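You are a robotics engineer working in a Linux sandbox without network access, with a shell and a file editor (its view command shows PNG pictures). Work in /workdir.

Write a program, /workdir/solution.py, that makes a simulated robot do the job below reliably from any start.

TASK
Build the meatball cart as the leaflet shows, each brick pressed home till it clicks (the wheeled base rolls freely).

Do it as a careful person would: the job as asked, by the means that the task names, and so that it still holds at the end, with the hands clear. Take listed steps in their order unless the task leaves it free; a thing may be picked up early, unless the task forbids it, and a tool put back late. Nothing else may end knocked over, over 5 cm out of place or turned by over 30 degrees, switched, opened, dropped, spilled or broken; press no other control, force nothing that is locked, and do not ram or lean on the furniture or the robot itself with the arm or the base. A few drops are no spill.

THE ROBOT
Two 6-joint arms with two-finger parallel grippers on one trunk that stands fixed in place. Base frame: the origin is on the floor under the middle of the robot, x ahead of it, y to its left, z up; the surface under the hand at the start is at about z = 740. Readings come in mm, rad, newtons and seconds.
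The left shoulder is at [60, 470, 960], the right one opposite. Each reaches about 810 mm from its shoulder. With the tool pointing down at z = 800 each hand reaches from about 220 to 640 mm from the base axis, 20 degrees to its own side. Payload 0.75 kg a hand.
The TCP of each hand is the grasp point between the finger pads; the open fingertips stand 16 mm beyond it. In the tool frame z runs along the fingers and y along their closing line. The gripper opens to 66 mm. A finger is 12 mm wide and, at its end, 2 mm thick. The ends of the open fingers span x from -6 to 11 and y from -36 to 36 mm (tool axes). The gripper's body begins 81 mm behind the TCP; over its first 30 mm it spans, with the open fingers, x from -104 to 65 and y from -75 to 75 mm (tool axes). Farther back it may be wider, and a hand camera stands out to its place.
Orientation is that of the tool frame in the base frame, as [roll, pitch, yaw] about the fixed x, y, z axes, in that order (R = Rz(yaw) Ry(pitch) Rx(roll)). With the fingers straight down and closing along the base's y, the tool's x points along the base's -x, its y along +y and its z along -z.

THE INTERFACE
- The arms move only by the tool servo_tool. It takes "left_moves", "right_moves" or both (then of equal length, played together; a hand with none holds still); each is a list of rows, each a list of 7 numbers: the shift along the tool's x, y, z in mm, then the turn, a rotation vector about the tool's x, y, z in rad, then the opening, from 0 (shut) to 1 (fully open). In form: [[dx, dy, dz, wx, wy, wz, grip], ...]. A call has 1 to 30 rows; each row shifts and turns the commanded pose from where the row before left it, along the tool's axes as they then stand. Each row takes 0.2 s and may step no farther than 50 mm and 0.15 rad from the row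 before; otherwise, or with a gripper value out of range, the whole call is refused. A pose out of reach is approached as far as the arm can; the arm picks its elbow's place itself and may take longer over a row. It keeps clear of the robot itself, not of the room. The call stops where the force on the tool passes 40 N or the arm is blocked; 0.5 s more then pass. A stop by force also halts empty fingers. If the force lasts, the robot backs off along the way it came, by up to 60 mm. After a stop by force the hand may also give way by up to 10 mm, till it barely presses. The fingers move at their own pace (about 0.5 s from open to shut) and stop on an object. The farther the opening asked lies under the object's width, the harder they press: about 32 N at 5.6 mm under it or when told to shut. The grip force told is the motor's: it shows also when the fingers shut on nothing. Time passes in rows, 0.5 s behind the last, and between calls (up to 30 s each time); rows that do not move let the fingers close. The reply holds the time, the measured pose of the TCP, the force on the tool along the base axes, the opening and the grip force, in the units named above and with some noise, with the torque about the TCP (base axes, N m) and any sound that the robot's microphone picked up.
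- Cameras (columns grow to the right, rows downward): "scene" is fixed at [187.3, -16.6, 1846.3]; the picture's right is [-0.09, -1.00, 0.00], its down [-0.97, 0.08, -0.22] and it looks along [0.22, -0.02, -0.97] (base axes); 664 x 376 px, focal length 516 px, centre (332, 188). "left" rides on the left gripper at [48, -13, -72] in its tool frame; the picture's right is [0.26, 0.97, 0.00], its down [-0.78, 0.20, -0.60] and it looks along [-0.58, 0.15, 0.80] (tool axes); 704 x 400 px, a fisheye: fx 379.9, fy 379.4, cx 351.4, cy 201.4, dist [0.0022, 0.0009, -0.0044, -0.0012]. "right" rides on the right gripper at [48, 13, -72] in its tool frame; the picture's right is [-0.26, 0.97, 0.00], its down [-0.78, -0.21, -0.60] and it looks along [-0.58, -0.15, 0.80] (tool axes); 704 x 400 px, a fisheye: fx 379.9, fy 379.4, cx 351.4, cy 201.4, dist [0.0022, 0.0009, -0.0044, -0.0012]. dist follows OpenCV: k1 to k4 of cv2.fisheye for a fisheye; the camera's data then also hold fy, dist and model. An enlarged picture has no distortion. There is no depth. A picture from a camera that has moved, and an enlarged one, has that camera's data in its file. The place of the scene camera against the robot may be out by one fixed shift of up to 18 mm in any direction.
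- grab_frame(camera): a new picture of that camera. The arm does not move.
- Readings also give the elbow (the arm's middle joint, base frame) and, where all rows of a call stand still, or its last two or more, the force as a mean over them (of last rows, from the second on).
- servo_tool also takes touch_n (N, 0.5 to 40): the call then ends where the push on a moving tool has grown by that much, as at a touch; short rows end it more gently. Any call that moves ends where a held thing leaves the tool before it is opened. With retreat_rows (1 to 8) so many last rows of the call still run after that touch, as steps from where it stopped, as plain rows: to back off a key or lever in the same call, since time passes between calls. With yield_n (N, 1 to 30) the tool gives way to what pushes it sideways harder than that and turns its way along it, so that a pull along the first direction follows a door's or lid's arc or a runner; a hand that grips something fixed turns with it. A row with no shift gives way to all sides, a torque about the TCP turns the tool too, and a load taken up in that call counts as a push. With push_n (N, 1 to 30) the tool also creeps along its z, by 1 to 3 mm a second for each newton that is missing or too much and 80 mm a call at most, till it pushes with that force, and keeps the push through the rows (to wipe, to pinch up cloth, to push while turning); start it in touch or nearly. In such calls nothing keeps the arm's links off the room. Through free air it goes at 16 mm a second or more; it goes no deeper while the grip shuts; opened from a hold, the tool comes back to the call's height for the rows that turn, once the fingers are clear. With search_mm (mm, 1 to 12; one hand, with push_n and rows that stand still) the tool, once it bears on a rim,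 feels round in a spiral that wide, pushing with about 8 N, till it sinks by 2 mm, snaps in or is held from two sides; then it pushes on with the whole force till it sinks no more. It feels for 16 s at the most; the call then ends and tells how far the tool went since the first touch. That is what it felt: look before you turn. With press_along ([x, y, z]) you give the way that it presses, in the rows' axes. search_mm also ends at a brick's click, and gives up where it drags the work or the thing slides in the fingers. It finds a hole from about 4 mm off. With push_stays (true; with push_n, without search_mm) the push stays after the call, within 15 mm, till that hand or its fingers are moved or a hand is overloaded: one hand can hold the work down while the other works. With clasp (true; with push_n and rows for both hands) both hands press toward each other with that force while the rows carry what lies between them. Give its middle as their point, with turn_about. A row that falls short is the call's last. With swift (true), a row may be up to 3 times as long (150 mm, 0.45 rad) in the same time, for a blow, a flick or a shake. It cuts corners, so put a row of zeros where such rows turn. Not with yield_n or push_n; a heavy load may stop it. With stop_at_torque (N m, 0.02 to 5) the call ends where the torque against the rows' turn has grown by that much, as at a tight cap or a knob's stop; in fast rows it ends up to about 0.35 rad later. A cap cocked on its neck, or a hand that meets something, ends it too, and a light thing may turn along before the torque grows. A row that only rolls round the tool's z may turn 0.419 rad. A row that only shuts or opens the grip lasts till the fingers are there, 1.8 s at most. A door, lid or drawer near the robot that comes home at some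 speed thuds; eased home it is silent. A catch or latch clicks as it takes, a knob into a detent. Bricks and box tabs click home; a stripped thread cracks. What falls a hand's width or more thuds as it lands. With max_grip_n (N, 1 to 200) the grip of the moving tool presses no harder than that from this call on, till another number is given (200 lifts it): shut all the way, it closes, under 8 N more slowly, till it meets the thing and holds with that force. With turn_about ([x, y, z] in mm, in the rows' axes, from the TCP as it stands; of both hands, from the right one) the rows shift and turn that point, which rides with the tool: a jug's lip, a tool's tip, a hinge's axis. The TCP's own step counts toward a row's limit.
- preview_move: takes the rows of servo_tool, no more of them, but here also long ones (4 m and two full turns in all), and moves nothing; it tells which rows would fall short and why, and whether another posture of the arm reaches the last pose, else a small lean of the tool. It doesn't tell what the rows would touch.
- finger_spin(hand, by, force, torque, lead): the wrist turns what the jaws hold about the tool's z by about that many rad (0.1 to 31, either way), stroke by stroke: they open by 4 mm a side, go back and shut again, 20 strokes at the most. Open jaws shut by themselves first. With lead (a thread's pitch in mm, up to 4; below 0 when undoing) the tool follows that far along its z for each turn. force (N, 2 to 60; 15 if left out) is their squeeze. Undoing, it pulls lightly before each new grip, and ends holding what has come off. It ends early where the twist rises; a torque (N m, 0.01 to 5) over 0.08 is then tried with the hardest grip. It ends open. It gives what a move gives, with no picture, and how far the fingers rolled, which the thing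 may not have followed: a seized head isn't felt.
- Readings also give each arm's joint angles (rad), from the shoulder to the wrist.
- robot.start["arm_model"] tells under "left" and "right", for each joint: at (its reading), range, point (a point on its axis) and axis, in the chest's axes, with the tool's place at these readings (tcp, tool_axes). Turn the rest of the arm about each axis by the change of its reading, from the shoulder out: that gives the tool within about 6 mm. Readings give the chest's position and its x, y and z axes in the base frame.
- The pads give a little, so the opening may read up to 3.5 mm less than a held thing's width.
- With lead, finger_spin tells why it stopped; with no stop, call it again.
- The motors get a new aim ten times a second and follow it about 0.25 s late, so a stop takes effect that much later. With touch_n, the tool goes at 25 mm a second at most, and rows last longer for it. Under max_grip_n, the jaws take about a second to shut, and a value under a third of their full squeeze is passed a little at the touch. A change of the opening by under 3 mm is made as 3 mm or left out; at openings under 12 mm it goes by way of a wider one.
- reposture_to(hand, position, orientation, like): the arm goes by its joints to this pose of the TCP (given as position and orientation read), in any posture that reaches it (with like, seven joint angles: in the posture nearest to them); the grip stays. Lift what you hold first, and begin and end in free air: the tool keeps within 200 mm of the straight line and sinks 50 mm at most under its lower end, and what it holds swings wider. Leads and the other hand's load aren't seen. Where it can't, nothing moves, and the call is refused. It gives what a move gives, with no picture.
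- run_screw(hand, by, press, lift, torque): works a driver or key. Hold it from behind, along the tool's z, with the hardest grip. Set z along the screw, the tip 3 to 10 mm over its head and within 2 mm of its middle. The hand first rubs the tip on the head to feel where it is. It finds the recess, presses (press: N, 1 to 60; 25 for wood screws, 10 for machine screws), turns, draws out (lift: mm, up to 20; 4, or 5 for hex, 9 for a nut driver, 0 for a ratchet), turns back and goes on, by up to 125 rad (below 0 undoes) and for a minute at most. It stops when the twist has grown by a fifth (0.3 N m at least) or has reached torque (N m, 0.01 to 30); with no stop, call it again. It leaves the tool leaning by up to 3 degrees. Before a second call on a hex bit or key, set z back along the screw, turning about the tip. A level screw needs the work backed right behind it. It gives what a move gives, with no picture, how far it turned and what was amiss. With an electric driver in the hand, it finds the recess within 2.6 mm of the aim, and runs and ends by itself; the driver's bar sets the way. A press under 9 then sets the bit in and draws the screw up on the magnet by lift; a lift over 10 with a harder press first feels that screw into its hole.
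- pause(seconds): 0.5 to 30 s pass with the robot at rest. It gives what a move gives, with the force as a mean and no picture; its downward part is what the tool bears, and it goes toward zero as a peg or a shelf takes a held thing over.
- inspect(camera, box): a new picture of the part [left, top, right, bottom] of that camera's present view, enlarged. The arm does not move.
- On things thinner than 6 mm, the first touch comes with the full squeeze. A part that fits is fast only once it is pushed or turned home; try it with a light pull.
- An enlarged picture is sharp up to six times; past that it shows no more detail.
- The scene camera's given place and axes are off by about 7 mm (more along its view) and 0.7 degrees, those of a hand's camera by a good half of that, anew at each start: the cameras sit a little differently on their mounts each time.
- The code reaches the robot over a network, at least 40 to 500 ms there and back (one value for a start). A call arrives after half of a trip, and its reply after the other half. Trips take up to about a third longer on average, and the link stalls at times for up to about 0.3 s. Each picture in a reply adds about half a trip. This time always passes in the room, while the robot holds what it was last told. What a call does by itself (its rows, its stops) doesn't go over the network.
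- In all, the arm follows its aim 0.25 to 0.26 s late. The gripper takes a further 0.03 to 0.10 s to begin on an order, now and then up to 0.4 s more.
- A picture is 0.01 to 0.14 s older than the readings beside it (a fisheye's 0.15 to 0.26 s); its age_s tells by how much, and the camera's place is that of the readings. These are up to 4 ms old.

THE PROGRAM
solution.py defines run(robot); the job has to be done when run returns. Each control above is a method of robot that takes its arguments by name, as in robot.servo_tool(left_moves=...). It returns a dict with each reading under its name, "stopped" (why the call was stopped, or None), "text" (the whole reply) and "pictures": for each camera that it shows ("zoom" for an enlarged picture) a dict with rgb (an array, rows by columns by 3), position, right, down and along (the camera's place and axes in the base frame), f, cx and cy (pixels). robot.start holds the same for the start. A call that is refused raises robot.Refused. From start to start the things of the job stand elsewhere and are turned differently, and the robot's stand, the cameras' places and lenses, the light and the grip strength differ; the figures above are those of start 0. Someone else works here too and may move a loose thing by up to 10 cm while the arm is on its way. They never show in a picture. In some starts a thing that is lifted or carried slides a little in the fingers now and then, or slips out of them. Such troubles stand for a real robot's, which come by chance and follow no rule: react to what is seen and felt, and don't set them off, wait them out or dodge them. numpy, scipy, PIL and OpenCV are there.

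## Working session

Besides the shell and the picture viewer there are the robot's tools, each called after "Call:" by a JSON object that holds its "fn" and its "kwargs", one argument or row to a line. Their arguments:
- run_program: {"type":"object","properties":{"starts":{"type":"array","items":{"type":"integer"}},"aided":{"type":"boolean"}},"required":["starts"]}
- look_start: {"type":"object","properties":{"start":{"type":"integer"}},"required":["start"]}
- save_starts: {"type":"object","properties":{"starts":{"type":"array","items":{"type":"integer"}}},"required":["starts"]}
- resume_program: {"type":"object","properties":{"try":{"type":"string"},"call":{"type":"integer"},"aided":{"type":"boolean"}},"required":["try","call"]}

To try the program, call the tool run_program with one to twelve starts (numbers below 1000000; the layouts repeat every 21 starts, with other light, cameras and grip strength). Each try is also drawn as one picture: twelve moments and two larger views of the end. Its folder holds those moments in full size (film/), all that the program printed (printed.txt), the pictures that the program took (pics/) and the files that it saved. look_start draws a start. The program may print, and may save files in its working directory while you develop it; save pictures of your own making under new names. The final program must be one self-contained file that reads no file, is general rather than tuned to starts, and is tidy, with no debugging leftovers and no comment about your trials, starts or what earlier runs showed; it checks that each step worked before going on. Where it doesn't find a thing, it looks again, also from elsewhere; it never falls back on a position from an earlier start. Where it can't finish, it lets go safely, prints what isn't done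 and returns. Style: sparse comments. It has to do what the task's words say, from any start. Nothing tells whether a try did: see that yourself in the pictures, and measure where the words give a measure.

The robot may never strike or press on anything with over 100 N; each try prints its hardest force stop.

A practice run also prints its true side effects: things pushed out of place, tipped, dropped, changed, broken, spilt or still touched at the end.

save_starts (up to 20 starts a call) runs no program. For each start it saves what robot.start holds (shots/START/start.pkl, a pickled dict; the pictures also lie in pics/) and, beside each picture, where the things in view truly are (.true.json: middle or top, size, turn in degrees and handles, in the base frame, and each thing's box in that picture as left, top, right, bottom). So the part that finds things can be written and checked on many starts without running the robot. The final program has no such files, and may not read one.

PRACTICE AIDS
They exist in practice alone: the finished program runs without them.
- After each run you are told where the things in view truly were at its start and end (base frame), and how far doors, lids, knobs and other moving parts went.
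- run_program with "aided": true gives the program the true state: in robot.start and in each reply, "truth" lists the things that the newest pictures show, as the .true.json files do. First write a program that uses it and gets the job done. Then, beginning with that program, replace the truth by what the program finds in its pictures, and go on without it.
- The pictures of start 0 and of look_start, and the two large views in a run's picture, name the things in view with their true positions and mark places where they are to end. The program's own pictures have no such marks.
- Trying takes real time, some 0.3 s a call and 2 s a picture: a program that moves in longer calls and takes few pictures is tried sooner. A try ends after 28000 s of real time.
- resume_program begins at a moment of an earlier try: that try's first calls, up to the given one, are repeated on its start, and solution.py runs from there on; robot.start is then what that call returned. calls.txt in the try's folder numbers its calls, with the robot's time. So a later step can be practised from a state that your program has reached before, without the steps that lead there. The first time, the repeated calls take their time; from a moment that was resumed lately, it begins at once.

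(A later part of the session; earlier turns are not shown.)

```bash
cd /workdir && wc -l src/*.py && cat src/5_arm.py src/6_hand.py
```

```text
    97 src/1_geom.py
   239 src/2_shapes.py
   146 src/3_vision.py
   233 src/4_find.py
   139 src/5_arm.py
   247 src/6_hand.py
   340 src/7_scene.py
   288 src/8_plan.py
   613 src/9_job.py
  2342 total


# ---------------------------------------------------------------- the arms

OPEN = 66.0
TIPS = shift(4.5, 0, 14.5)
DOWN = rot(EY * np.pi)
REACH, STRETCH, WRIST_BEND = 584.0, 600.0, 2.05
STAND_FRONT, STAND_TOP = 182.0, 837.0  # the robot keeps its hands out of this corner

# What the readings may be off by: the arm's stand, its joints, its tool, and what changes with the posture.
ERRORS = np.array([3, 3, 3, 0.004, 0.004, 0.001, 0.015, 0.015, 0.02, 0.05, 0.05, 0.05,
                   2, 2, 2, 0.008, 0.008, 0.008, 0.6, 0.6, 0.8, 0.002, 0.002, 0.002])


def finger_outline(opening, side, depth, across=2):
    """Points round a finger at some depth behind its tip, in the frame of the fingertips."""
    return [(x, side * (opening / 2 + y), -depth) for x in np.linspace(5 + 0.183 * depth, -5 - 0.371 * depth, across)
            for y in (0.102 * depth, 1.7 + 0.4625 * depth)]


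def finger_shape(opening):
    shape = Shape()
    for side in (-1, 1):
        c = np.array(finger_outline(opening, side, 0) + finger_outline(opening, side, 76))
        shape.add_hull(c)
        for a, b, part in ((0, 2, 1), (0, 2, 1), (2, 6, 0.52), (1, 5, 0.28)):
            shape.add_line(c[a], c[a] + (c[b] - c[a]) * part)
    return shape


@functools.cache
def hand_points(opening):
    """Points on the fingers and on the gripper's rail, camera and housing."""
    points = [p for side in (-1, 1) for depth in (*range(0, 20, 2), 21, 24, 28, 32, 37, 43, 52, 64, 76)
              for p in finger_outline(opening, side, depth, 4)]
    for x0, x1, y, z0, z1 in ((-35, 26, opening / 2 + 30, -66, -85), (-42, 26, 76, -96, -135),
                              (38, 62, 28, -82, -116), (-126, -42, 26, -110, -162)):
        grid = [np.linspace(a, b, int((b - a) / 20) + 2) for a, b in ((x0, x1), (-y, y))]
        points += [*itertools.product(*grid, [z0]), *box_corners(x0, x1, -y, y, z1, z1)[::2]]
    return np.array(points)


class Arm:
    """Kinematics in six angles: azimuth, shoulder, elbow, forearm roll, wrist pitch, tool roll."""

    def __init__(self, model, chest):
        shoulder, elbow, wrist = (np.array(model["point"][i]) for i in (1, 3, 5))
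        self.shoulder = shoulder + chest
        self.lengths = [np.linalg.norm(b - a) for a, b in
                        ((shoulder, elbow), (elbow, wrist), (wrist, np.array(model["tcp"])))]
        self.correct(np.zeros(len(ERRORS)))

    def correct(self, errors):
        self.errors = errors
        self.stand = shift(*self.shoulder) @ from_twist(errors[:6]) @ shift(*-self.shoulder)
        self.tool = TIPS @ from_twist(errors[12:18] + errors[18:])

    def chain(self, q):
        """The tool's pose, and each joint's axis and place."""
        R, p, axes, places = np.eye(3), self.shoulder, [], []
        for angle, axis, length in zip(q, (EZ, EY, EY, EZ, EY, EZ), (0, *self.lengths[:2], 0, self.lengths[2], 0)):
            axes.append(R @ axis)
            places.append(p)
            R = R @ rot(axis * angle)
            p = p + R[:, 2] * length
        return pose(R, p), np.array(axes), np.array(places)

    def wrist(self, T):
        return T[:3, 3] - self.lengths[2] * T[:3, 2] - self.shoulder

    def angles(self, T):
        w, (a, b, _) = self.wrist(T), self.lengths
        bend = np.arccos(np.clip((w @ w - a * a - b * b) / (2 * a * b), -1, 1))
        lean = np.arctan2(np.hypot(w[0], w[1]), w[2]) - np.arctan2(b * np.sin(bend), a + b * np.cos(bend))
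        azimuth = np.arctan2(w[1], w[0])
        M = (rot(EZ * azimuth) @ rot(EY * (lean + bend))).T @ T[:3, :3]
        return np.array([azimuth, lean, bend, np.arctan2(M[1, 2], M[0, 2]),
                         np.arccos(np.clip(M[2, 2], -1, 1)), np.arctan2(M[2, 1], -M[2, 0])])

    def tips(self, q):
        """Where the fingertips truly are at these readings."""
        return self.stand @ self.chain(q + self.errors[6:12])[0] @ self.tool

    def joints(self, X):
        return self.angles(inv(self.stand) @ X @ inv(self.tool)) - self.errors[6:12]

    def levers(self, q, point):
        """How a point that rides on the hand shifts and turns with each of the errors."""
        T, axes, places = self.chain(q + self.errors[6:12])
        tips = T @ self.tool

        def turns(about, through):
            return np.c_[np.cross(about, point - through), about]

        def free(R, origin):
            return np.vstack([np.c_[R.T, np.zeros((3, 3))], turns(R.T, origin)])

        tool = free(tips[:3, :3], tips[:3, 3])
        return np.vstack([free(np.eye(3), self.shoulder), turns(axes, places), tool, tool]).T

    def extent(self, X):
        return np.linalg.norm(self.wrist(inv(self.stand) @ X @ inv(self.tool)))

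    def meets_stand(self, X):
        if X[0, 3] > 330:
            return False
        points = apply(self.chain(self.joints(X) + SAG)[0] @ TIPS, hand_points(OPEN))
        return ((points[:, 0] < STAND_FRONT) & (points[:, 2] < STAND_TOP)).any()

    def reaches(self, X, reach=REACH):
        if not 165 < self.extent(X) < reach or self.meets_stand(X):
            return False
        q = self.joints(X)
        return abs(q[0]) < 1.9 and q[1] < 1.36 and abs(q[3]) < 1.4 and 0.25 < q[4] < WRIST_BEND and abs(q[5]) < 2.9

    def polar(self, X):
        """Azimuth, radius and height of the fingertips, their tilt and their roll: for smooth travel."""
        d = X[:3, 3] - self.shoulder
        azimuth = np.arctan2(d[1], d[0])
        R = rot(-EZ * azimuth) @ X[:3, :3]
        tilt = unit(np.cross(-EZ, R[:, 2])) * np.arccos(np.clip(-R[2, 2], -1, 1))
        roll = self.joints(X)[5]
        roll += wrap(yaw_of((rot(tilt) @ DOWN).T @ R) - roll)
        return np.array([azimuth, np.hypot(d[0], d[1]), X[2, 3], tilt[0], tilt[1], roll])

    def from_polar(self, v):
        turn = rot(EZ * v[0])
        return pose(turn @ rot((v[3], v[4], 0)) @ DOWN @ rot(EZ * v[5]), self.shoulder * (1, 1, 0) + turn @ (v[1], 0, v[2]))

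    def at_ease(self, v):
        """A waypoint in polar terms, drawn in and tilted till neither elbow nor wrist is at its limit."""
        for _ in range(30):
            X = self.from_polar(v)
            change = np.array([0, 3 * (self.extent(X) > STRETCH - 4), 0, 0, 0.02 * (self.joints(X)[4] > WRIST_BEND), 0])
            if not change.any():
                break
            v = v - change
        return v


# ---------------------------------------------------------------- moving a hand

# How far the aim of each joint leads its reading at rest, and by how much friction widens that.
SAG = np.array([0, -16, -11.5, 0, 4, 0]) * 1e-3
FRICTION = np.array([2.7, 12, 8, 2.5, 5, 2.5]) * 1e-3
# How far the aims of shoulder and elbow have to lead for each N mm of load.
GIVE = np.array([0, 1 / 230, 1 / 200, 0, 0, 0]) * 1e-3
JOINTS, PITCHING = np.arange(6), np.array([0, 1, 1, 0, 1, 0])


class Trouble(Exception):
    """Something went otherwise than planned; the step is taken up again."""


def rows_needed(A, B, step, turn):
    gap = gap_between(A, B)
    return max(np.linalg.norm(gap[:3]) / step, np.linalg.norm(gap[3:]) / turn)


def eased(curve, step):
    """Poses along a curve that start and end gently, at most step mm apart."""
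    probes = [curve(t) for t in np.linspace(0, 1, 7)]
    n = int(np.ceil(6 * max(rows_needed(A, B, step, 0.13) for A, B in zip(probes, probes[1:])))) + 2
    pace = np.minimum(np.minimum(np.arange(n) + 1.5, np.arange(n)[::-1] + 0.6), 2.4)
    return [curve(t) for t in np.cumsum(pace) / pace.sum()]


class Hand:
    def __init__(self, robot, side):
        self.robot, self.side, self.reply = robot, side, robot.start
        self.outward = 1 if side == "left" else -1
        self.arm = Arm(robot.start["arm_model"][side], np.array(robot.start["chest position"]))
        self.leads = np.array([SAG - FRICTION, SAG + FRICTION])
        self.aim, self.grip, self.adrift = self.q, self.opening, True
        self.goal, self.trim = self.q, SAG  # the joint angles last gone for, and the lead that their aim had
        self.mounts = []
        self.fingers = None  # the fingertips in the camera's frame
        self.load, self.hold = None, None  # the kind of part held, and its pose in the fingertips' frame
        self.grasp, self.gripped = None, None  # how it was taken, and its pose after the last slide
        self.clicks, self.pops = 0, 0  # bricks heard to go home, and to come loose
        self.pic = None

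    @property
    def read(self):
        turn = Rotation.from_euler("xyz", self.reply[self.side + "_orientation"])
        return pose(turn.as_matrix(), self.reply[self.side + "_position"])

    @property
    def q(self):
        return self.arm.angles(self.read)

    @property
    def tips(self):
        return self.arm.tips(self.q)

    @property
    def opening(self):
        return self.reply[self.side + "_opening"]

    @property
    def force(self):
        return np.array(self.reply[self.side + "_contact_force"])

    def ask(self, call, **arguments):
        try:
            reply = getattr(self.robot, call)(**arguments)
        except self.robot.Refused as refusal:
            self.aim, self.adrift = self.q, True
            raise Trouble(refusal) from refusal
        heard = str(reply.get("heard"))
        self.clicks += heard.count("click")
        self.pops += heard.count("pop")
        return reply

    def play(self, aims):
        """Sends the hand through joint aims, one row each where the rows allow it."""
        rows, here = [], self.arm.chain(self.aim)[0]
        for aim in aims:
            n = int(rows_needed(here, self.arm.chain(aim)[0], 48, 0.143)) + 1
            for q in np.linspace(self.aim, aim, n + (n > 1) + 1)[1:]:
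                there = self.arm.chain(q)[0]
                rows.append([*twist(inv(here) @ there).tolist(), float(np.clip(self.grip / OPEN, 0, 1))])
                here = there
            self.aim = aim
        for first in range(0, len(rows), 30):
            self.reply = self.ask("servo_tool", **{self.side + "_moves": rows[first:first + 30]})
            trace("step", self.side, self.aim, self.q, self.tips, self.force, self.opening)  # dbg
            slipped = self.load and self.grip == 0 and not self.holding
            if self.reply["stopped"] or slipped and first + 30 < len(rows):
                self.aim, self.adrift = self.q, True
                raise Trouble(self.reply["stopped"] or "the grip is lost")
        if np.abs(self.aim - self.q).max() > 0.15:
            self.aim, self.adrift = self.q, True
            raise Trouble("the arm does not follow")
        if rows and slipped:
            raise Trouble("the grip is lost")

    def anchor(self):
        """Makes the commanded pose known again; needs free air."""
        T = self.arm.chain(self.q + SAG)[0]
        self.reply = self.ask(
            "reposture_to", hand=self.side, position=T[:3, 3].tolist(), like=list(self.reply[self.side + "_joint angles"]),
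            orientation=Rotation.from_matrix(T[:3, :3]).as_euler("xyz").tolist())
        self.aim, self.adrift = self.arm.angles(T), False

    def follow(self, path, still=0):
        """Takes the fingertips through poses, each joint's aim leading it by what its friction takes."""
        qs = np.array([self.q] + [self.arm.joints(X) for X in path])
        lead, aims, run = (self.aim - qs[0]).clip(*self.leads), [], np.zeros(6)
        for q, change in zip(qs[1:], np.diff(qs, axis=0)):
            run = np.where(run * change < 0, 0, run) + change
            lead = np.where(np.abs(run) > 0.002, self.leads[(run > 0).astype(int), JOINTS], lead)
            aims.append(q + lead)
        self.goal, self.trim = qs[-1], lead
        self.play(aims + aims[-1:] * still)
        trace("lead", self.side, self.q, run, lead, self.aim - self.q, gap_between(self.tips, path[-1]), still)  # dbg
        learned = (np.abs(run) > 0.02) * 0.4 * (self.aim - self.q - lead).clip(-0.008, 0.008)
        self.leads[(run > 0).astype(int), JOINTS] += learned * (not self.adrift)
        self.leads = np.sort(self.leads, axis=0)

    def glide(self, X, step=12.0, still=0):
        start = self.tips
        self.follow(eased(lambda t: between(start, X, t), step), still)

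    def sink(self, X, rise=0.0, slant=0.0):
        """Comes down on a pose in one sweep, with the lead learned so far; may first rise to start afresh."""
        start, self.goal, aims = self.goal, self.arm.joints(X), []
        if rise:
            start = self.arm.joints(shift(*rise * (EZ + slant)) @ X)
            band = np.diff(self.leads, axis=0)[0] * np.sign(start - self.goal) * PITCHING
            aims = [start + self.trim + band] * 3 + [start + self.trim]
        rows = int(np.linalg.norm((self.arm.tips(start) - X)[:3, 3]) / 3.5) + 1
        self.play([*aims, *np.linspace(start, self.goal, rows + 1)[1:] + self.trim, self.goal + self.trim])

    def retrim(self, gain, X):
        self.trim = self.trim + gain * (self.arm.joints(X) - self.q)

    def settle(self, X, near, at=np.eye(4), hops=6, rise=10.0, slant=0.0):
        """Hops onto a pose until a frame on the hand is near it, axis by axis (mm), or something is in the way."""
        for n in range(hops):
            self.sink(X, rise, slant)
            if self.force[2] > 12 and self.tips[2, 3] > X[2, 3] + 1.5:
                note("  bump", gap_between(X, self.tips)[:3], self.force)  # dbg
                return
            self.retrim(max(0.8 - 0.3 * n, 0.3), X)
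            miss = inv(X @ at) @ self.tips @ at
            if (np.abs(miss[:3, 3]) < np.array(near) * (1 + n / hops)).all() and abs(yaw_of(miss)) < 0.008:
                break
        trace("settled", n, miss[:3, 3])  # dbg

    def lean(self, newtons):
        """Presses down by about that much more; a stop by force just ends it."""
        levers = self.arm.levers(self.q, self.tips[:3, 3])[2, 6:12]
        with contextlib.suppress(Trouble):
            self.play([self.aim - levers * GIVE * newtons * part for part in (0.5, 1)])

    def bear(self, force, floor):
        """Pushes down harder and harder, till something clicks, the force is reached or the fingertips are too low."""
        clicks = self.clicks
        for _ in range(12):
            spare = min(force - self.force[2], 37 - np.linalg.norm(self.force))
            if self.clicks > clicks or spare < 1 or self.tips[2, 3] < floor or self.reply["stopped"]:
                break
            self.lean(min(spare, 6))

        self.grip = opening
        self.play([self.aim])

    def picture(self):
        pic = self.pic = Picture(self.ask("inspect", camera=self.side, box=[150, 0, 550, 400])["pictures"]["zoom"])
        self.mounts.append(twist(inv(self.read) @ pic.T))
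        pic.q = self.arm.angles(pic.T @ inv(from_twist(np.median(self.mounts, 0))))
        pic.opening = self.opening
        pic.call = trace("call")  # dbg
        return pic

    def inspect(self, pic=None):
        """A picture, from which the hold on the load is brought up to date."""
        pic = pic or self.picture()
        if self.load and not (self.holding and self.refit(pic)):
            raise Trouble(f"the {self.load.name} is not seen in the fingers")
        return pic

    def find_fingers(self, pics):
        """Learns from the fingers' outline how the camera sits on the hand."""
        shape, grid = finger_shape(pics[0].opening), np.arange(-13.5, 13.6, 1.5)
        shape.planes = []
        told = inv(from_twist(np.median(self.mounts, 0))) @ TIPS
        poses, doubt = told @ pose_grid(list(itertools.product(grid, repeat=3)), [EZ * 0]), spread(9, 9, 9, *[0.01] * 3)
        best = max((search(pic, shape, told, poses, (), doubt, 4) for pic in pics[:3]), key=lambda fit: fit.support)
        fits = [refine(pic, shape, best.T, (), told, doubt) for pic in pics]
        fits = sorted(fits, key=lambda fit: -fit.support)[:4]
        self.fingers = told @ from_twist(np.mean([twist(inv(told) @ fit.T) for fit in fits], 0))
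        note("fingers", self.side, [round(f.support, 2) for f in fits], twist(inv(told) @ self.fingers)[:3], np.std([f.T[:3, 3] for f in fits], 0))  # dbg

    def relax(self):
        self.play([self.q + self.leads.mean(0)])

    def close_on(self, kind, W, grasp):
        """Shuts the fingers on a part at pose W; the pads centre and square it."""
        off = twist(inv(W @ grasp.pose) @ self.tips) * (1, 0, 1, 0, 1, grasp.spins)
        self.set_grip(0.0)
        self.grasp = grasp
        if not self.holding:
            raise Trouble(f"the fingers shut to {self.opening} mm on the {kind.name}")
        self.load = kind
        self.hold = self.gripped = inv(grasp.pose @ from_twist(off))

    @property
    def holding(self):
        return self.grip == 0 and -4.5 < self.opening - self.grasp.width < 1.5

    def refit(self, pic):
        """Measures how the load sits between the fingers, where it may have slid. Tells if it was seen."""
        shape, blockers = self.load.shape, [(finger_shape(pic.opening), self.fingers)]
        axes, spin = both_axes(self.hold[:3, :3]), 0.06 if self.grasp.spins else 0.015
        T = self.fingers @ self.gripped
        fit = refine(pic, shape, T, blockers, T, axes.T @ spread(1.0, 0.5, 0.5, 0.015, 0.015, spin) @ axes)
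        slides = [(x, 0, z) for x in np.arange(-9, 9.1, 1.5) for z in np.arange(-6, 12.1, 1.5)]
        poses = self.fingers @ pose_grid(slides, np.outer(np.arange(-6, 7) * 0.06, EY)) @ self.gripped
        slid = search(pic, shape, T, poses, blockers, axes.T @ spread(3, 0.5, 3, 0.015, 0.1, spin) @ axes, 3)
        note("  held", round(fit.support, 2), round(fit.count), twist(inv(self.fingers) @ fit.T @ inv(self.gripped)) * DEG, "| slid", round(slid.support, 2), twist(inv(self.fingers) @ slid.T @ inv(self.gripped)) * DEG if slid.support > fit.support + 0.04 else "")  # dbg
        if slid.support > max(0.5, fit.support + 0.1):
            note("  SLID", twist(inv(self.fingers) @ slid.T @ inv(self.gripped)) * DEG)  # dbg
            fit, self.gripped = slid, inv(self.fingers) @ slid.T
        trace("held", pic.call, self.load.name, fit.T, fit.support)  # dbg
        if fit.support > 0.45:
            self.hold = inv(self.fingers) @ fit.T
        return fit.support > 0.45

    def deepen(self, by):
        """Moves the hold along the camera's line of sight, where the picture of a small part tells little."""
        ray = self.hold[:3, 3] - inv(self.fingers)[:3, 3]
        change = shift(*ray * (by, 0, by) / ray[2])
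        self.hold, self.gripped = change @ self.hold, change @ self.gripped

    def blockers(self, pic):
        held = [(self.load.shape, self.fingers @ self.hold)] if self.load else []
        return [(finger_shape(pic.opening), self.fingers)] + held

    def outline(self, opening=None):
        """Points on the hand and its load, in the fingertips' frame."""
        points = hand_points(round(self.opening if opening is None else opening, 1))
        return np.vstack([points, apply(self.hold, np.vstack([self.load.sole, self.load.bulk[0]]))]) if self.load else points
```

```bash
cd /workdir && cat src/9_job.py
```

```text
# ---------------------------------------------------------------- the job

def lookouts(radius, height, tilt, azimuths):
    return [(azimuth, radius, height, 0, tilt, 0) for azimuth in azimuths]


# For the left arm; the right one's are mirrored.
PARK = (0.3, 333, 1050, 0, 0.44, 0)
SURVEY = lookouts(333, 1050, 0.44, (0.3, -0.12, -0.54, -0.92, -1.25)) + lookouts(450, 1020, 0.28, (-0.85, -0.5, -0.1))
SECOND_LOOKS = lookouts(280, 1050, 0.5, (0.1, -0.33, -0.73, -1.1)) + lookouts(420, 1030, 0.33, (-1.05, -0.68, -0.3, 0.15))


def thumb_spots(kind, place):
    """Where a part on the cart can be pressed without tipping the cart over an axle."""
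    offsets = {WINDOW: (), SLOPE: (-14,), ROOF: (0, -43, 43)}.get(kind, (0,))
    return [apply(place, (x, 0, kind.height)).clip((-43, -99, 0), (43, 99, 999)) for x in offsets]


class Stuck(Exception):
    """The job cannot go on."""


class Seat:
    """A held part's place on the cart, with the neighbours that it has to slide down."""

    def __init__(self, hand, cart, place):
        self.hand, self.cart, self.place, self.kind = hand, cart, place, hand.load
        self.hold, self.clicks = hand.hold, hand.clicks
        self.misses, self.bias = [], np.zeros(3)
        blocks = np.array([block for block in cart.kind.blocks if block[6] > place[2, 3] + STUD_H + 1]).reshape(-1, 7)
        foot = apply(place, self.kind.shape.points[self.kind.shape.kinds == FOOT])
        self.gate, self.aside = STUD_H, np.zeros(3)
        for way in (EX, -EX, EY, -EY):
            met = block_gaps(foot - 2 * way, blocks).min(0) < 0
            if met.any():
                self.gate = max(self.gate, blocks[met, 6].max() - place[2, 3])
                self.aside += way
        self.slot = self.gate > 10 and not self.aside.any()
        # Beside one neighbour the part comes in at a slant and rolls the cart a little, which lines the two up.
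        radial = unit((cart.pose[:3, 3] - hand.arm.shoulder) * (1, 1, 0))
        self.slant = 0.35 * radial * np.sign(radial @ cart.pose[:3, :3] @ self.aside)
        self.sill = self.gate if self.gate < 10 else STUD_H  # the height at which it may first touch something
        self.hover = 12.0 if self.aside[0] else self.sill + (2.8 if self.kind.nx > 1 else 3.8)
        # The windows stand outside the axles, where a hard push tips the cart.
        self.light_push = min(max(16, 8 + 2.6 * self.kind.nx * self.kind.ny), 13 if self.kind is WINDOW else 29 if self.kind.height > PLATE else 22)
        self.hard_push = 24 if self.kind is WINDOW else 36

    @property
    def clicked(self):
        return self.hand.clicks > self.clicks

    def over(self, height):
        """The fingertips' pose that holds the part so high on the way to its place."""
        way = EZ * height + self.slant * (np.clip(height, 2, self.gate + 12) - STUD_H)
        return shift(*way) @ self.cart.pose @ shift(*self.bias - self.aside * (1.5, 0.1, 0)) @ self.place @ inv(self.hand.hold)

    def offset(self):
        """The part's shift and turn from its place, in the cart's axes."""
        return gap_between(self.place, inv(self.cart.pose) @ self.hand.tips @ self.hand.hold)

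    def measure(self, pic):
        """The offset of a part that touches the cart, as one picture shows it."""
        held, grid = self.hand.fingers @ self.hand.hold, np.arange(-4.5, 4.6, 1.5)
        T = held @ inv(shift(z=3) @ self.place)
        poses = T @ pose_grid(list(itertools.product(grid, grid, grid[1:-1])), [EZ * 0])
        fit = search(pic, self.cart.kind.shape, T, poses, self.hand.blockers(pic), spread(3, 3, 2, 0.05, 0.05, 0.03), 4)
        note("  seen", gap_between(self.place, inv(fit.T) @ held) * DEG, round(fit.support, 2), round(fit.count))  # dbg
        return gap_between(self.place, inv(fit.T) @ held) if fit.support > 0.5 else np.full(6, np.inf)

    def came_along(self, before, after):
        """Whether the cart, or one of its parts, has kept its place in the picture while the hand rose."""
        T, free = self.hand.fingers @ self.hand.hold @ inv(self.place), np.ones(after.size[::-1] // SHRINK, bool)
        for shape, at in self.hand.blockers(after):
            free &= ~swell(silhouette(after, shape.solids(), at), 5)
        a, b = (np.dstack(pic.slopes(3.0))[::SHRINK, ::SHRINK] for pic in (before, after))

        def likeness(mask):
            return unit(a[mask].ravel()) @ unit(b[mask].ravel())

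        whole = silhouette(after, self.cart.kind.bulk, T) & free
        note("  along", round(likeness(whole), 2), whole.sum())  # dbg
        for corners in self.cart.kind.bulk[::-1]:
            mask = silhouette(after, [corners], T) & free
            free &= ~mask
            if mask.sum() > 1000 and likeness(mask) > 0.93:
                return True
        return likeness(whole) > 0.55

    def learn(self, offset):
        """Aims the next landing against what the earlier ones were off by."""
        if np.hypot(*offset[:2]) < 4:
            self.misses.append(((offset[:3] - self.bias) * (1, 1, 0)).clip(-1.8, 1.8))
            self.bias = -np.sum(self.misses[-4:], 0) / (len(self.misses[-4:]) + 1)

    def roll_along(self):
        """A cart that the part bears on has followed the hand."""
        self.cart.pose = self.cart.pose @ shift(self.offset()[0])


class Job:
    def __init__(self, robot):
        self.hands = [Hand(robot, side) for side in ("left", "right")]
        self.scene = Scene(self.hands)
        self.planner = Planner(self.scene)
        self.built = 0  # how many of the leaflet's parts are on the cart
        self.despaired = set()  # kinds that a search has not found

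    @property
    def loose(self):
        """How many of the parts on the cart have still to click."""
        return self.built - sum(hand.clicks - hand.pops for hand in self.hands)

    def set_built(self, cart, count):
        self.built, cart.kind = count, cart_with(count)
        self.scene.stock = [cart.kind] + STOCK[count + 1:]

    def lookout(self, hand, place):
        return hand.arm.from_polar(hand.arm.at_ease(np.array(place) * (hand.outward, 1, 1, 1, 1, 1)))

    def steady(self, hand):
        if hand.adrift:
            hand.glide(shift(z=35 * (hand.tips[2, 3] < TABLE + 230)) @ hand.tips)
            hand.anchor()

    def travel(self, hand, goal, still=0):
        """Goes to a pose over whatever is in between; the other hand makes room first."""
        self.steady(hand)
        way = self.scene.route(hand, goal, 14)
        path = [X for v, w in zip(way, way[1:]) if np.abs((v - w) * (300, 1, 1, 100, 100, 100)).max() > 0.5
                for X in eased(lambda t: hand.arm.from_polar(v + (w - v) * t), 35 if hand.load else 45)] or [goal]
        other = self.hands[hand is self.hands[0]]
        if min(apart(X, other.tips) for X in path) < 340 and apart(other.tips, self.lookout(other, PARK)) > 30:
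            self.park(other)
        hand.follow(path, still)
        if np.linalg.norm((hand.tips - goal)[:3, 3]) > 7.5:  # the commanded pose is not what it is taken to be
            hand.adrift = True
            self.steady(hand)
            hand.glide(goal, still=still)
            note("  anchored", gap_between(goal, hand.tips)[:3])  # dbg

    def park(self, hand):
        self.steady(hand)
        way = self.scene.route(hand, self.lookout(hand, PARK), 14)
        hand.follow([X for v, w in zip(way, way[1:]) if np.abs(v - w).max() > 0.01
                     for X in eased(lambda t: hand.arm.from_polar(v + (w - v) * t), 45)])

    def survey(self):
        shots = []
        for hand in self.hands:
            hand.grip = OPEN
            hand.anchor()
            self.park(hand)
        for hand in self.hands:
            pics = []
            for place in SURVEY:
                self.travel(hand, self.lookout(hand, place), still=2)
                pics.append(hand.picture())
            hand.find_fingers(pics)
            shots += [(hand, pic) for pic in pics]
        trace("shots", shots)  # dbg
        self.scene.learn(shots)
        return True

    def look(self, hand, focus=None, pic=None, **search):
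        fits = self.scene.study(hand, pic or hand.inspect(), focus, **search)
        note("  look", focus.kind.name if focus else "", (round(fits[focus].support, 2), round(fits[focus].count)) if focus in fits else "not seen" if focus else "")  # dbg
        return focus in fits

    def vantage(self, hand, point, distance, roll=0.0):
        """A pose from which the hand's camera sees a point, or None."""
        camera, azimuth = inv(hand.fingers), np.arctan2(*(point - hand.arm.shoulder)[1::-1])
        for tilt in (0.35, 0.15, 0.55, -0.05, -0.25):
            R = rot(EZ * azimuth) @ rot(EY * tilt) @ DOWN @ rot(EZ * roll)
            X = pose(R, point - R @ apply(camera, (0, -0.1 * distance, distance)))
            if hand.arm.reaches(X) and self.scene.clearance(apply(X, hand.outline()), self.scene.blocks()) > 20:
                return X

    def glance(self, point, roll, **search):
        """Looks at a point with the nearer hand."""
        for hand in sorted(self.hands, key=lambda hand: np.linalg.norm(point - hand.arm.shoulder)):
            X = self.vantage(hand, point, 240, roll)
            if X is not None:
                hand.grip = OPEN
                self.travel(hand, X, still=2)
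                self.look(hand, **search)
                return

    def confirm(self, part):
        """Looks from other sides for a part that did not show, and forgets it if it still does not."""
        for roll in (0.0, 1.2, -1.2):
            if part in self.scene.parts and part.unseen:
                self.glance(part.pose[:3, 3], roll, focus=part)
        if part in self.scene.parts and part.unseen:
            self.scene.remove(part)

    def search(self, kind):
        """Looks for a missing part round where it was last, then over the whole table."""
        scene = self.scene
        if kind in scene.last_seen:
            middle = level(scene.last_seen[kind])[:3, 3] + 20 * EZ
            ring = [(middle + 110 * way, 0.0) for way in circle(5)]
            for point, roll in [(middle, 0.0), (middle, 1.3), (middle, -1.3), *ring]:
                if kind in scene.missing():
                    self.glance(point, roll, sought=kind, around=point)
        for place, hand in itertools.product(SECOND_LOOKS + SURVEY, self.hands):
            if kind in scene.missing():
                self.travel(hand, self.lookout(hand, place), still=2)
                self.look(hand, sought=kind)
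        if kind in scene.missing():
            self.despaired.add(kind)

    def locate(self, *needed):
        """Accounts for all parts. Returns those of the kinds needed."""
        scene = self.scene
        for part in list(scene.parts):
            self.confirm(part)
        for kind in scene.missing():
            if kind not in self.despaired or kind in needed and not scene.of_kind(kind):
                self.search(kind)
        for kind in needed:
            if not scene.of_kind(kind):
                raise Stuck(f"the {kind.name} is nowhere to be seen")
        return [scene.of_kind(kind) for kind in needed]

    def rise_over(self, part, X):
        """How far to lift the hand from a part, so that its camera sees the part well."""
        return max(TABLE + 55 - X[2, 3], part.blocks[:, 6].max() + 7 - X[2, 3], 24)

    def pick(self, move):
        hand, part, grasp, planned = move.hand, move.part, move.grasp, move.part.pose
        note("pick", part.kind.name, hand.side, part.pose[:2, 3].round(), "cost", round(move.cost), "tilt", grasp.tilt, "off", grasp.offset, "z", grasp.pose[2, 3].round(1), "open", move.opening, "STUDS" * grasp.on_studs, "ASTRAY" * int(part.astray))  # dbg
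        hand.grip = move.opening
        part.misses.append(planned @ grasp.pose)
        self.travel(hand, shift(z=self.rise_over(part, planned @ grasp.pose)) @ planned @ grasp.pose, still=2)
        if not self.look(hand, part):
            raise Trouble(f"the {part.kind.name} was not where it had been")
        if apart(planned, part.pose) > 15 or self.planner.take(hand, part, grasp).cost >= NO_WAY:
            raise Trouble(f"the {part.kind.name} needs another grip")
        self.straddle(hand, part, grasp)
        part.unseen = True
        hand.close_on(part.kind, part.pose, grasp)
        self.scene.remove(part)
        note("  shut", hand.opening, hand.reply[hand.side + "_grip_force"])  # dbg
        hand.glide(shift(z=20) @ hand.tips, still=1)
        self.look(hand)

    def straddle(self, hand, part, grasp):
        """Lowers the open fingers round a part."""
        gap, X = (hand.grip - grasp.width) / 2, part.pose @ grasp.pose
        up, corner = unit(EZ - X[2, 1] * X[:3, 1]), 5 * abs(X[2, 0])
        upright = pose(X[:3, :3].T @ np.c_[np.cross(X[:3, 1], up), X[:3, 1], up])
        above = max(((apply(part.pose, part.kind.corners) - X[:3, 3]) @ up).max() + 3 + corner / 2, 5)
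        grounded = int(grasp.on_studs or X[2, 3] < TABLE + 1 + corner)
        near = (0.8, 0.8, 1.5) if grasp.on_studs else (1.5, 0.25 + 0.2 * gap, 1.5)

        def goal(height, across=0.0):
            return shift(*up * (height - grounded)) @ part.pose @ grasp.pose @ shift(0, across)

        for across in (0, 0, 0.8, -0.8, 1.6, -1.6):
            if gap < 4 or hand.tips[2, 3] < goal(above)[2, 3]:
                hand.glide(goal(above), still=1)
                if not self.look(hand, part):
                    break
                hand.settle(goal(above, across), near, upright)
                hand.sink(goal(0, across))
            else:
                hand.glide(goal(0), 8, still=1)
            for n in range(5):
                x, y, z = (inv(goal(0, across) @ upright) @ hand.tips @ upright)[:3, 3]
                note("  at", np.array([x, y, z]), hand.force.round())  # dbg
                if z > 3.5 and (hand.force[2] > 7 or n or gap < 4):
                    break
                if abs(x) < 1.5 + n / 2 and abs(y) < 2.5 and -1 - n / 4 - grounded < z < 1.8 + n / 4:
                    return
                hand.retrim(0.7, shift(z=z * (hand.force[2] > 8)) @ goal(0, across))
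                hand.sink(goal(0, across), 8)
        raise Trouble(f"the fingers do not get round the {part.kind.name}")

    def release(self, hand, gap, rise):
        hand.load = None
        hand.relax()
        hand.set_grip(min(hand.grasp.width + 2 * min(gap, hand.grasp.gaps[0]), OPEN))
        hand.glide(shift(z=rise) @ hand.tips, 8, still=1)

    def put_down(self, hand, W):
        kind = hand.load
        note("put", kind.name, W[:2, 3].round(), round(tilt_of(W), 2))  # dbg
        self.travel(hand, shift(z=25) @ W @ inv(hand.hold), still=2)
        hand.refit(hand.picture())
        self.look(hand, pic=hand.pic)
        if self.scene.clearance(apply(W, np.vstack([kind.sole, kind.bulk[0]])), self.scene.blocks()) < 3:
            raise Trouble(f"the place for the {kind.name} is taken")
        hand.glide(shift(z=-2) @ W @ inv(hand.hold), 8)
        part = self.scene.add(kind, hand.tips @ hand.hold)
        note("  down", gap_between(hand.tips @ hand.hold, W) * DEG, hand.force)  # dbg
        if tilt_of(W) > 0.1:
            part.pose = settled(kind, hand.tips @ hand.hold)
        part.unseen = True
        self.release(hand, 3.5, self.rise_over(part, hand.tips))
        self.look(hand, part)

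    def watch(self, seat, pic=None):
        if not self.look(seat.hand, seat.cart, pic):
            raise Trouble("the cart is not where it was")
        if np.linalg.norm(gap_between(seat.hold, seat.hand.hold)[3:]) > 0.1:
            raise Trouble(f"the {seat.kind.name} has turned in the fingers")

    def thread(self, seat):
        """Lowers a part past the tall neighbours that stand close to its place."""
        hand = seat.hand
        for _ in range(10):
            hand.settle(seat.over(seat.gate + 3), np.array([0.5, 0.6, 1.4]) + np.abs(seat.aside), hand.hold, slant=seat.slant)
            hand.sink(seat.over(seat.gate - 5))
            self.scene.loosen(seat.cart, 2)
            self.watch(seat)
            note("  thread", seat.offset() * DEG, hand.force.round())  # dbg
            if seat.offset()[2] < seat.gate - 2.5 and np.linalg.norm(seat.offset()[3:5]) < 0.035:
                return
            hand.glide(seat.over(seat.gate + 7), 8, still=1)
            self.watch(seat)
        raise Trouble(f"the {seat.kind.name} does not pass its neighbours")

    def land(self, seat):
        """Sets a part on its studs and presses. Tells whether it has gone onto them; if not, it is lifted again."""
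        hand, hops, rise = (seat.hand, 2, 4) if seat.slot else (seat.hand, 6, 10)
        hand.settle(seat.over(seat.hover), (0.6, 0.6, 1.3), hand.hold, hops, rise, seat.slant)
        if seat.offset()[2] > seat.gate - 3 > seat.hover:  # it has come down on a neighbour
            hand.glide(seat.over(seat.gate + 7), 8, still=1)
            self.watch(seat)
            return False
        hand.sink(seat.over(seat.sill - 3.7))
        # A push turns a big round part in the fingers, unless it has begun to go on.
        perched = seat.kind.form == "round" and seat.kind.nx > 1 and seat.offset()[2] > STUD_H - 0.4
        for force, floor in ((0 if perched else seat.light_push, -2), (seat.hard_push, -1.5)):
            first = seat.offset(), hand.force  # dbg
            if force and not seat.clicked:
                hand.bear(force, seat.over(floor)[2, 3])
            note("  land" if floor == -2 else "  hard", first[0][:3], first[1][2], "->", seat.offset()[:3], hand.force[2], "CLICK" * seat.clicked)  # dbg
            if not seat.clicked:  # no click must fall into the time of a picture, which brings no sound
                hand.lean(-max(hand.force[2] / 2, 4))
                note("  eased", seat.offset()[:3], hand.force[2], "CLICK" * seat.clicked)  # dbg
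            seat.roll_along()
            if seat.clicked:
                break
            if not self.sits(seat):
                return False
        return True

    def sits(self, seat):
        """Whether a part that has not clicked has gone onto its studs; if not, it is lifted again."""
        hand = seat.hand
        offset = seat.measure(hand.inspect())
        if seat.kind.nx == 1 and abs(offset[2] - STUD_H) < 2.2:
            hand.deepen(offset[2] - STUD_H)
            offset = seat.measure(hand.pic)
        deep = offset[2] < (3.2 if seat.offset()[2] < 2.1 else 2.2)
        if np.hypot(*offset[:2]) < (2.2 if deep else 0.45) and offset[2] < 4 or self.lift_off(seat, hand.pic):
            return True
        seat.learn(offset)
        self.scene.loosen(seat.cart, 3)
        self.watch(seat, hand.pic)
        return False

    def lift_off(self, seat, before):
        """Lifts a part off the studs. Tells if it is on them after all; the cart, which came up too, is then set down."""
        hand, pops = seat.hand, seat.hand.pops
        hand.relax()
        if seat.clicked:
            return True
        hand.glide(seat.over(max(seat.hover + 4, seat.offset()[2] + 8)), 8, still=1)
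        if hand.pops == pops and not seat.came_along(before, hand.picture()):
            hand.inspect(hand.pic)
            return False
        note("  CAME UP")  # dbg
        hand.glide(seat.over(0.5), 5, still=1)
        return True

    def engage(self, seat):
        """Brings a held part onto its studs."""
        hand = seat.hand
        self.travel(hand, seat.over(seat.cart.kind.height + STUD_H + 14 - seat.place[2, 3]), still=2)
        self.watch(seat)
        hand.glide(seat.over(seat.gate + 4), 8, still=1)
        self.watch(seat)
        for _ in range(16):
            X = seat.over(0)
            if not hand.arm.reaches(X) or self.planner.room(X, hand.grasp.width + 2, self.scene.blocks()) < 0.3:
                raise Trouble(f"the {seat.kind.name} cannot be pressed on as it is held")
            if seat.offset()[2] > seat.gate - 2 > 10:
                self.thread(seat)
            if self.land(seat):
                return
        raise Trouble(f"the {seat.kind.name} does not find its studs")

    def press_home(self, seat):
        """Presses a part that has clicked a little harder, so that it is right home."""
        hand = seat.hand
        hand.bear(min(hand.force[2] + 4 * min(seat.kind.ny, 2), seat.hard_push, 30), seat.over(-4)[2, 3])
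        note("  home", seat.offset()[:3], hand.force[2])  # dbg
        if hand.holding:
            seat.roll_along()
            if seat.kind.ny > 1:
                self.roll_back(seat)

    def thumb(self, hand, cart, spot, blow):
        """Presses on a spot of the cart with the shut fingertips; the last push is harder by a blow (N)."""
        T, clicks = self.planner.thumb_pose(hand, cart, spot), hand.clicks
        if T is None or cart.unseen:
            return
        hand.grip = 0.0
        self.travel(hand, shift(z=STUD_H + 20) @ cart.pose @ T, still=3)
        hand.settle(shift(z=STUD_H + 7) @ cart.pose @ T, (1.2, 1.2, 2))
        hand.sink(cart.pose @ T)
        floor = (cart.pose @ T)[2, 3] - 4
        hand.bear(38, floor)
        if hand.clicks > clicks:
            hand.bear(hand.force[2] + 6, floor)
        elif hand.force[2] > 20 and blow:
            hand.lean(blow)
        note("  thumb", spot, gap_between(cart.pose @ T, hand.tips)[:3], hand.force, "CLICK" * (hand.clicks - clicks))  # dbg
        hand.relax()
        hand.glide(shift(z=25) @ hand.tips, 8, still=1)
        self.scene.loosen(cart, 3)
        self.look(hand, cart)

    def secure(self, hand, cart, near):
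        """Presses on the cart's parts, the nearest to a place first, till all that came loose have clicked again."""
        spots = [spot for _, kind, place in LEAFLET[:self.built] for spot in thumb_spots(kind, place)]
        for spot in sorted(spots, key=lambda spot: np.linalg.norm(spot - near[:3, 3])):
            if self.loose > 0:
                self.confirm(cart)
                self.thumb(hand, cart, spot, 0)

    def roll_back(self, seat):
        """Rolls a cart that has strayed back to its site, by the part just pressed on."""
        way = (inv(seat.cart.pose) @ self.planner.site)[0, 3]
        if abs(way) > 18:
            note("  roll back", way)  # dbg
            with contextlib.suppress(Trouble):
                seat.hand.relax()
                seat.hand.glide(seat.cart.pose @ shift(way) @ inv(seat.cart.pose) @ seat.hand.tips, 4, still=1)
            seat.roll_along()

    def mount(self, hand, cart, place):
        seat, pops = Seat(hand, cart, place), hand.pops
        note("mount", seat.kind.name, "gate", round(seat.gate, 1), seat.aside, "roll", hand.arm.joints(seat.over(0))[5].round(2))  # dbg
        checkpoint(self, locals())  # dbg
        try:
            self.engage(seat)
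        except Trouble:
            near = hand.holding and cart in self.scene.parts and seat.offset()[2] < 25
            if near and not seat.clicked:
                hand.relax()
            if not (seat.clicked or near and self.lift_off(seat, hand.picture())):
                raise
            if not seat.clicked:
                hand.bear(seat.hard_push, seat.over(-1.5)[2, 3])
        if seat.clicked and hand.holding and seat.kind is not WINDOW:
            self.press_home(seat)
        self.set_built(cart, self.built + 1)
        self.scene.loosen(cart, 3)
        with contextlib.suppress(Trouble):
            self.release(hand, 2, 30)
            self.look(hand, cart)
        for blow, spot in itertools.product((8, 15, 22), thumb_spots(seat.kind, place)):
            if not seat.clicked or blow == 8 and (seat.kind is COUNTER or self.loose > 0):
                with contextlib.suppress(Trouble):
                    self.thumb(hand, cart, spot, blow * (not seat.clicked))
        if hand.pops > pops:
            self.secure(hand, cart, place)

    def shift_part(self, move):
        if not move:
            raise Trouble("there is no way to take a part")
        self.pick(move)
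        self.put_down(move.hand, move.goal)

    def clearing(self, W, depth):
        """A move for a part that has fallen, or that lies deeper than that in the berth of a cart at W."""
        parts, inside = self.planner.in_the_way(W[None, :3, 3])
        order = sorted(zip(parts, inside[0]), key=lambda pair: -pair[1] - pair[0].pose[2, 3])
        return next(filter(None, (self.planner.rescue(part) for part, by in order
                                  if (part.astray or by > depth) and len(part.misses) < 4)), None)

    def set_up(self):
        """Brings the base to a place where one hand can reach all of it."""
        (base, *_), = self.locate(BASE)
        move = self.planner.choose_site(base)
        first = self.clearing(move.goal, 0) if move else self.planner.rescue(base) or self.planner.way_for(base)
        self.shift_part(first or move)
        return not first

    def add(self, count):
        """Does the next thing towards a cart with that many parts on. Tells whether it has them."""
        if self.built >= count:
            return True
        planner, (_, kind, place) = self.planner, LEAFLET[self.built]
        (cart, *_), parts = self.locate(self.scene.stock[0], kind)
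        move = self.clearing(cart.pose, 20)
        if move:
            return self.shift_part(move)
        for hand in sorted(self.hands, key=lambda hand: hand is not planner.builder):
            if seatings := planner.seatings(hand, cart, kind, place):
                planner.builder = hand
                break
        else:
            raise Stuck("the cart is out of reach")
        move = best(planner.direct(hand, part, seatings) for part in parts)
        if move:
            self.pick(move)
            self.mount(hand, cart, move.goal)
            return True

        def judge(part, W):
            cost = planner.direct(hand, part, seatings, W).cost
            nearer = apart(W, shift(*hand.arm.shoulder)) < apart(part.pose, shift(*hand.arm.shoulder)) - 30
            return min(25.0, cost - seatings[0][0].cost - seatings[0][1]) if cost < NO_WAY or nearer else NO_WAY

        move = best(planner.transfer(part, functools.partial(judge, part)) for part in parts)
        for part in [] if move else parts:
            part.unseen = True
            self.confirm(part)
        self.shift_part(move or best(map(planner.way_for, self.scene.of_kind(kind))))

    def check(self):
        """Looks the cart over, and presses again if a part is still loose."""
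        (cart, *_), = self.locate(self.scene.stock[0])
        self.secure(self.planner.builder, cart, shift(z=cart.kind.height))
        return True

    def stow(self, hand):
        """Sets a held part down on the nearest free spot, or else where it was taken."""
        part = Part(hand.load, level(hand.tips @ hand.hold))
        move = self.planner.rescue(part, [Move(0.0, hand, part, Grasp(inv(hand.hold), hand.grasp.width), None)])
        try:
            self.put_down(hand, move.goal if move else self.scene.last_seen[hand.load])
        except Trouble:
            if hand.load and hand.reply["stopped"]:  # it has come down on something, and is left there
                self.scene.last_seen[hand.load] = hand.tips
                self.release(hand, 3.5, 40)
            raise

    def recover(self):
        """Gets both hands empty and into free air."""
        for hand in self.hands:
            if hand.load and not hand.holding:
                note("LOST", hand.load.name, hand.opening, hand.tips[:3, 3])  # dbg
                self.scene.last_seen[hand.load], hand.load = hand.tips, None
            if hand.grip == 0 and not hand.load:
                hand.set_grip(min(hand.opening + 6, OPEN))
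            if hand.tips[2, 3] < TABLE + 50:
                hand.glide(shift(z=45) @ hand.tips)
            if hand.load:
                self.stow(hand)

    def persist(self, action, *args):
        """Repeats an action till it says that it is done, with a fresh start after each trouble."""
        troubled, reason = False, "too many tries"
        for _ in range(20):
            try:
                if troubled:
                    self.recover()
                troubled = False
                if action(*args):
                    return
            except (Trouble, ValueError, cv2.error) as trouble:
                note("TROUBLE", trouble)  # dbg
                if not isinstance(trouble, Trouble): import traceback; note("BUG", traceback.format_exc())  # dbg
                troubled, reason = True, trouble
        raise Stuck(reason)

    def build(self):
        self.persist(self.survey)
        note("missing", [kind.name for kind in self.scene.missing()])  # dbg
        self.persist(self.set_up)
        self.assemble()

    def assemble(self):
        for count in range(self.built + 1, len(LEAFLET) + 1):
            checkpoint(self)  # dbg
            self.persist(self.add, count)
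            note("DONE", count - 1, STOCK[count].name, "loose", self.loose, "cpu", round(time.process_time()))  # dbg
        self.persist(self.check)

    def retire(self):
        """Lets go of everything and takes both hands away."""
        self.recover()
        for hand in self.hands:
            self.park(hand)
        return True

    def report(self):
        for step, kind, _ in LEAFLET[self.built:]:
            print(f"Not done: the {kind.name} of step {step}.")
        if self.loose > 0:
            print(f"Not done: {self.loose} of the parts came loose and did not click again.")
        elif self.built == len(LEAFLET):
            print("The cart is built, and every part has clicked.")


def run(robot):
    job = Job(robot)
    try:
        job.build()
    except Stuck as reason:
        print(f"Stopping: {reason}.")
    try:
        job.persist(job.retire)
    except Stuck as reason:
        print(f"Not done: the hands are not clear, as {reason}.")
    job.report()
```

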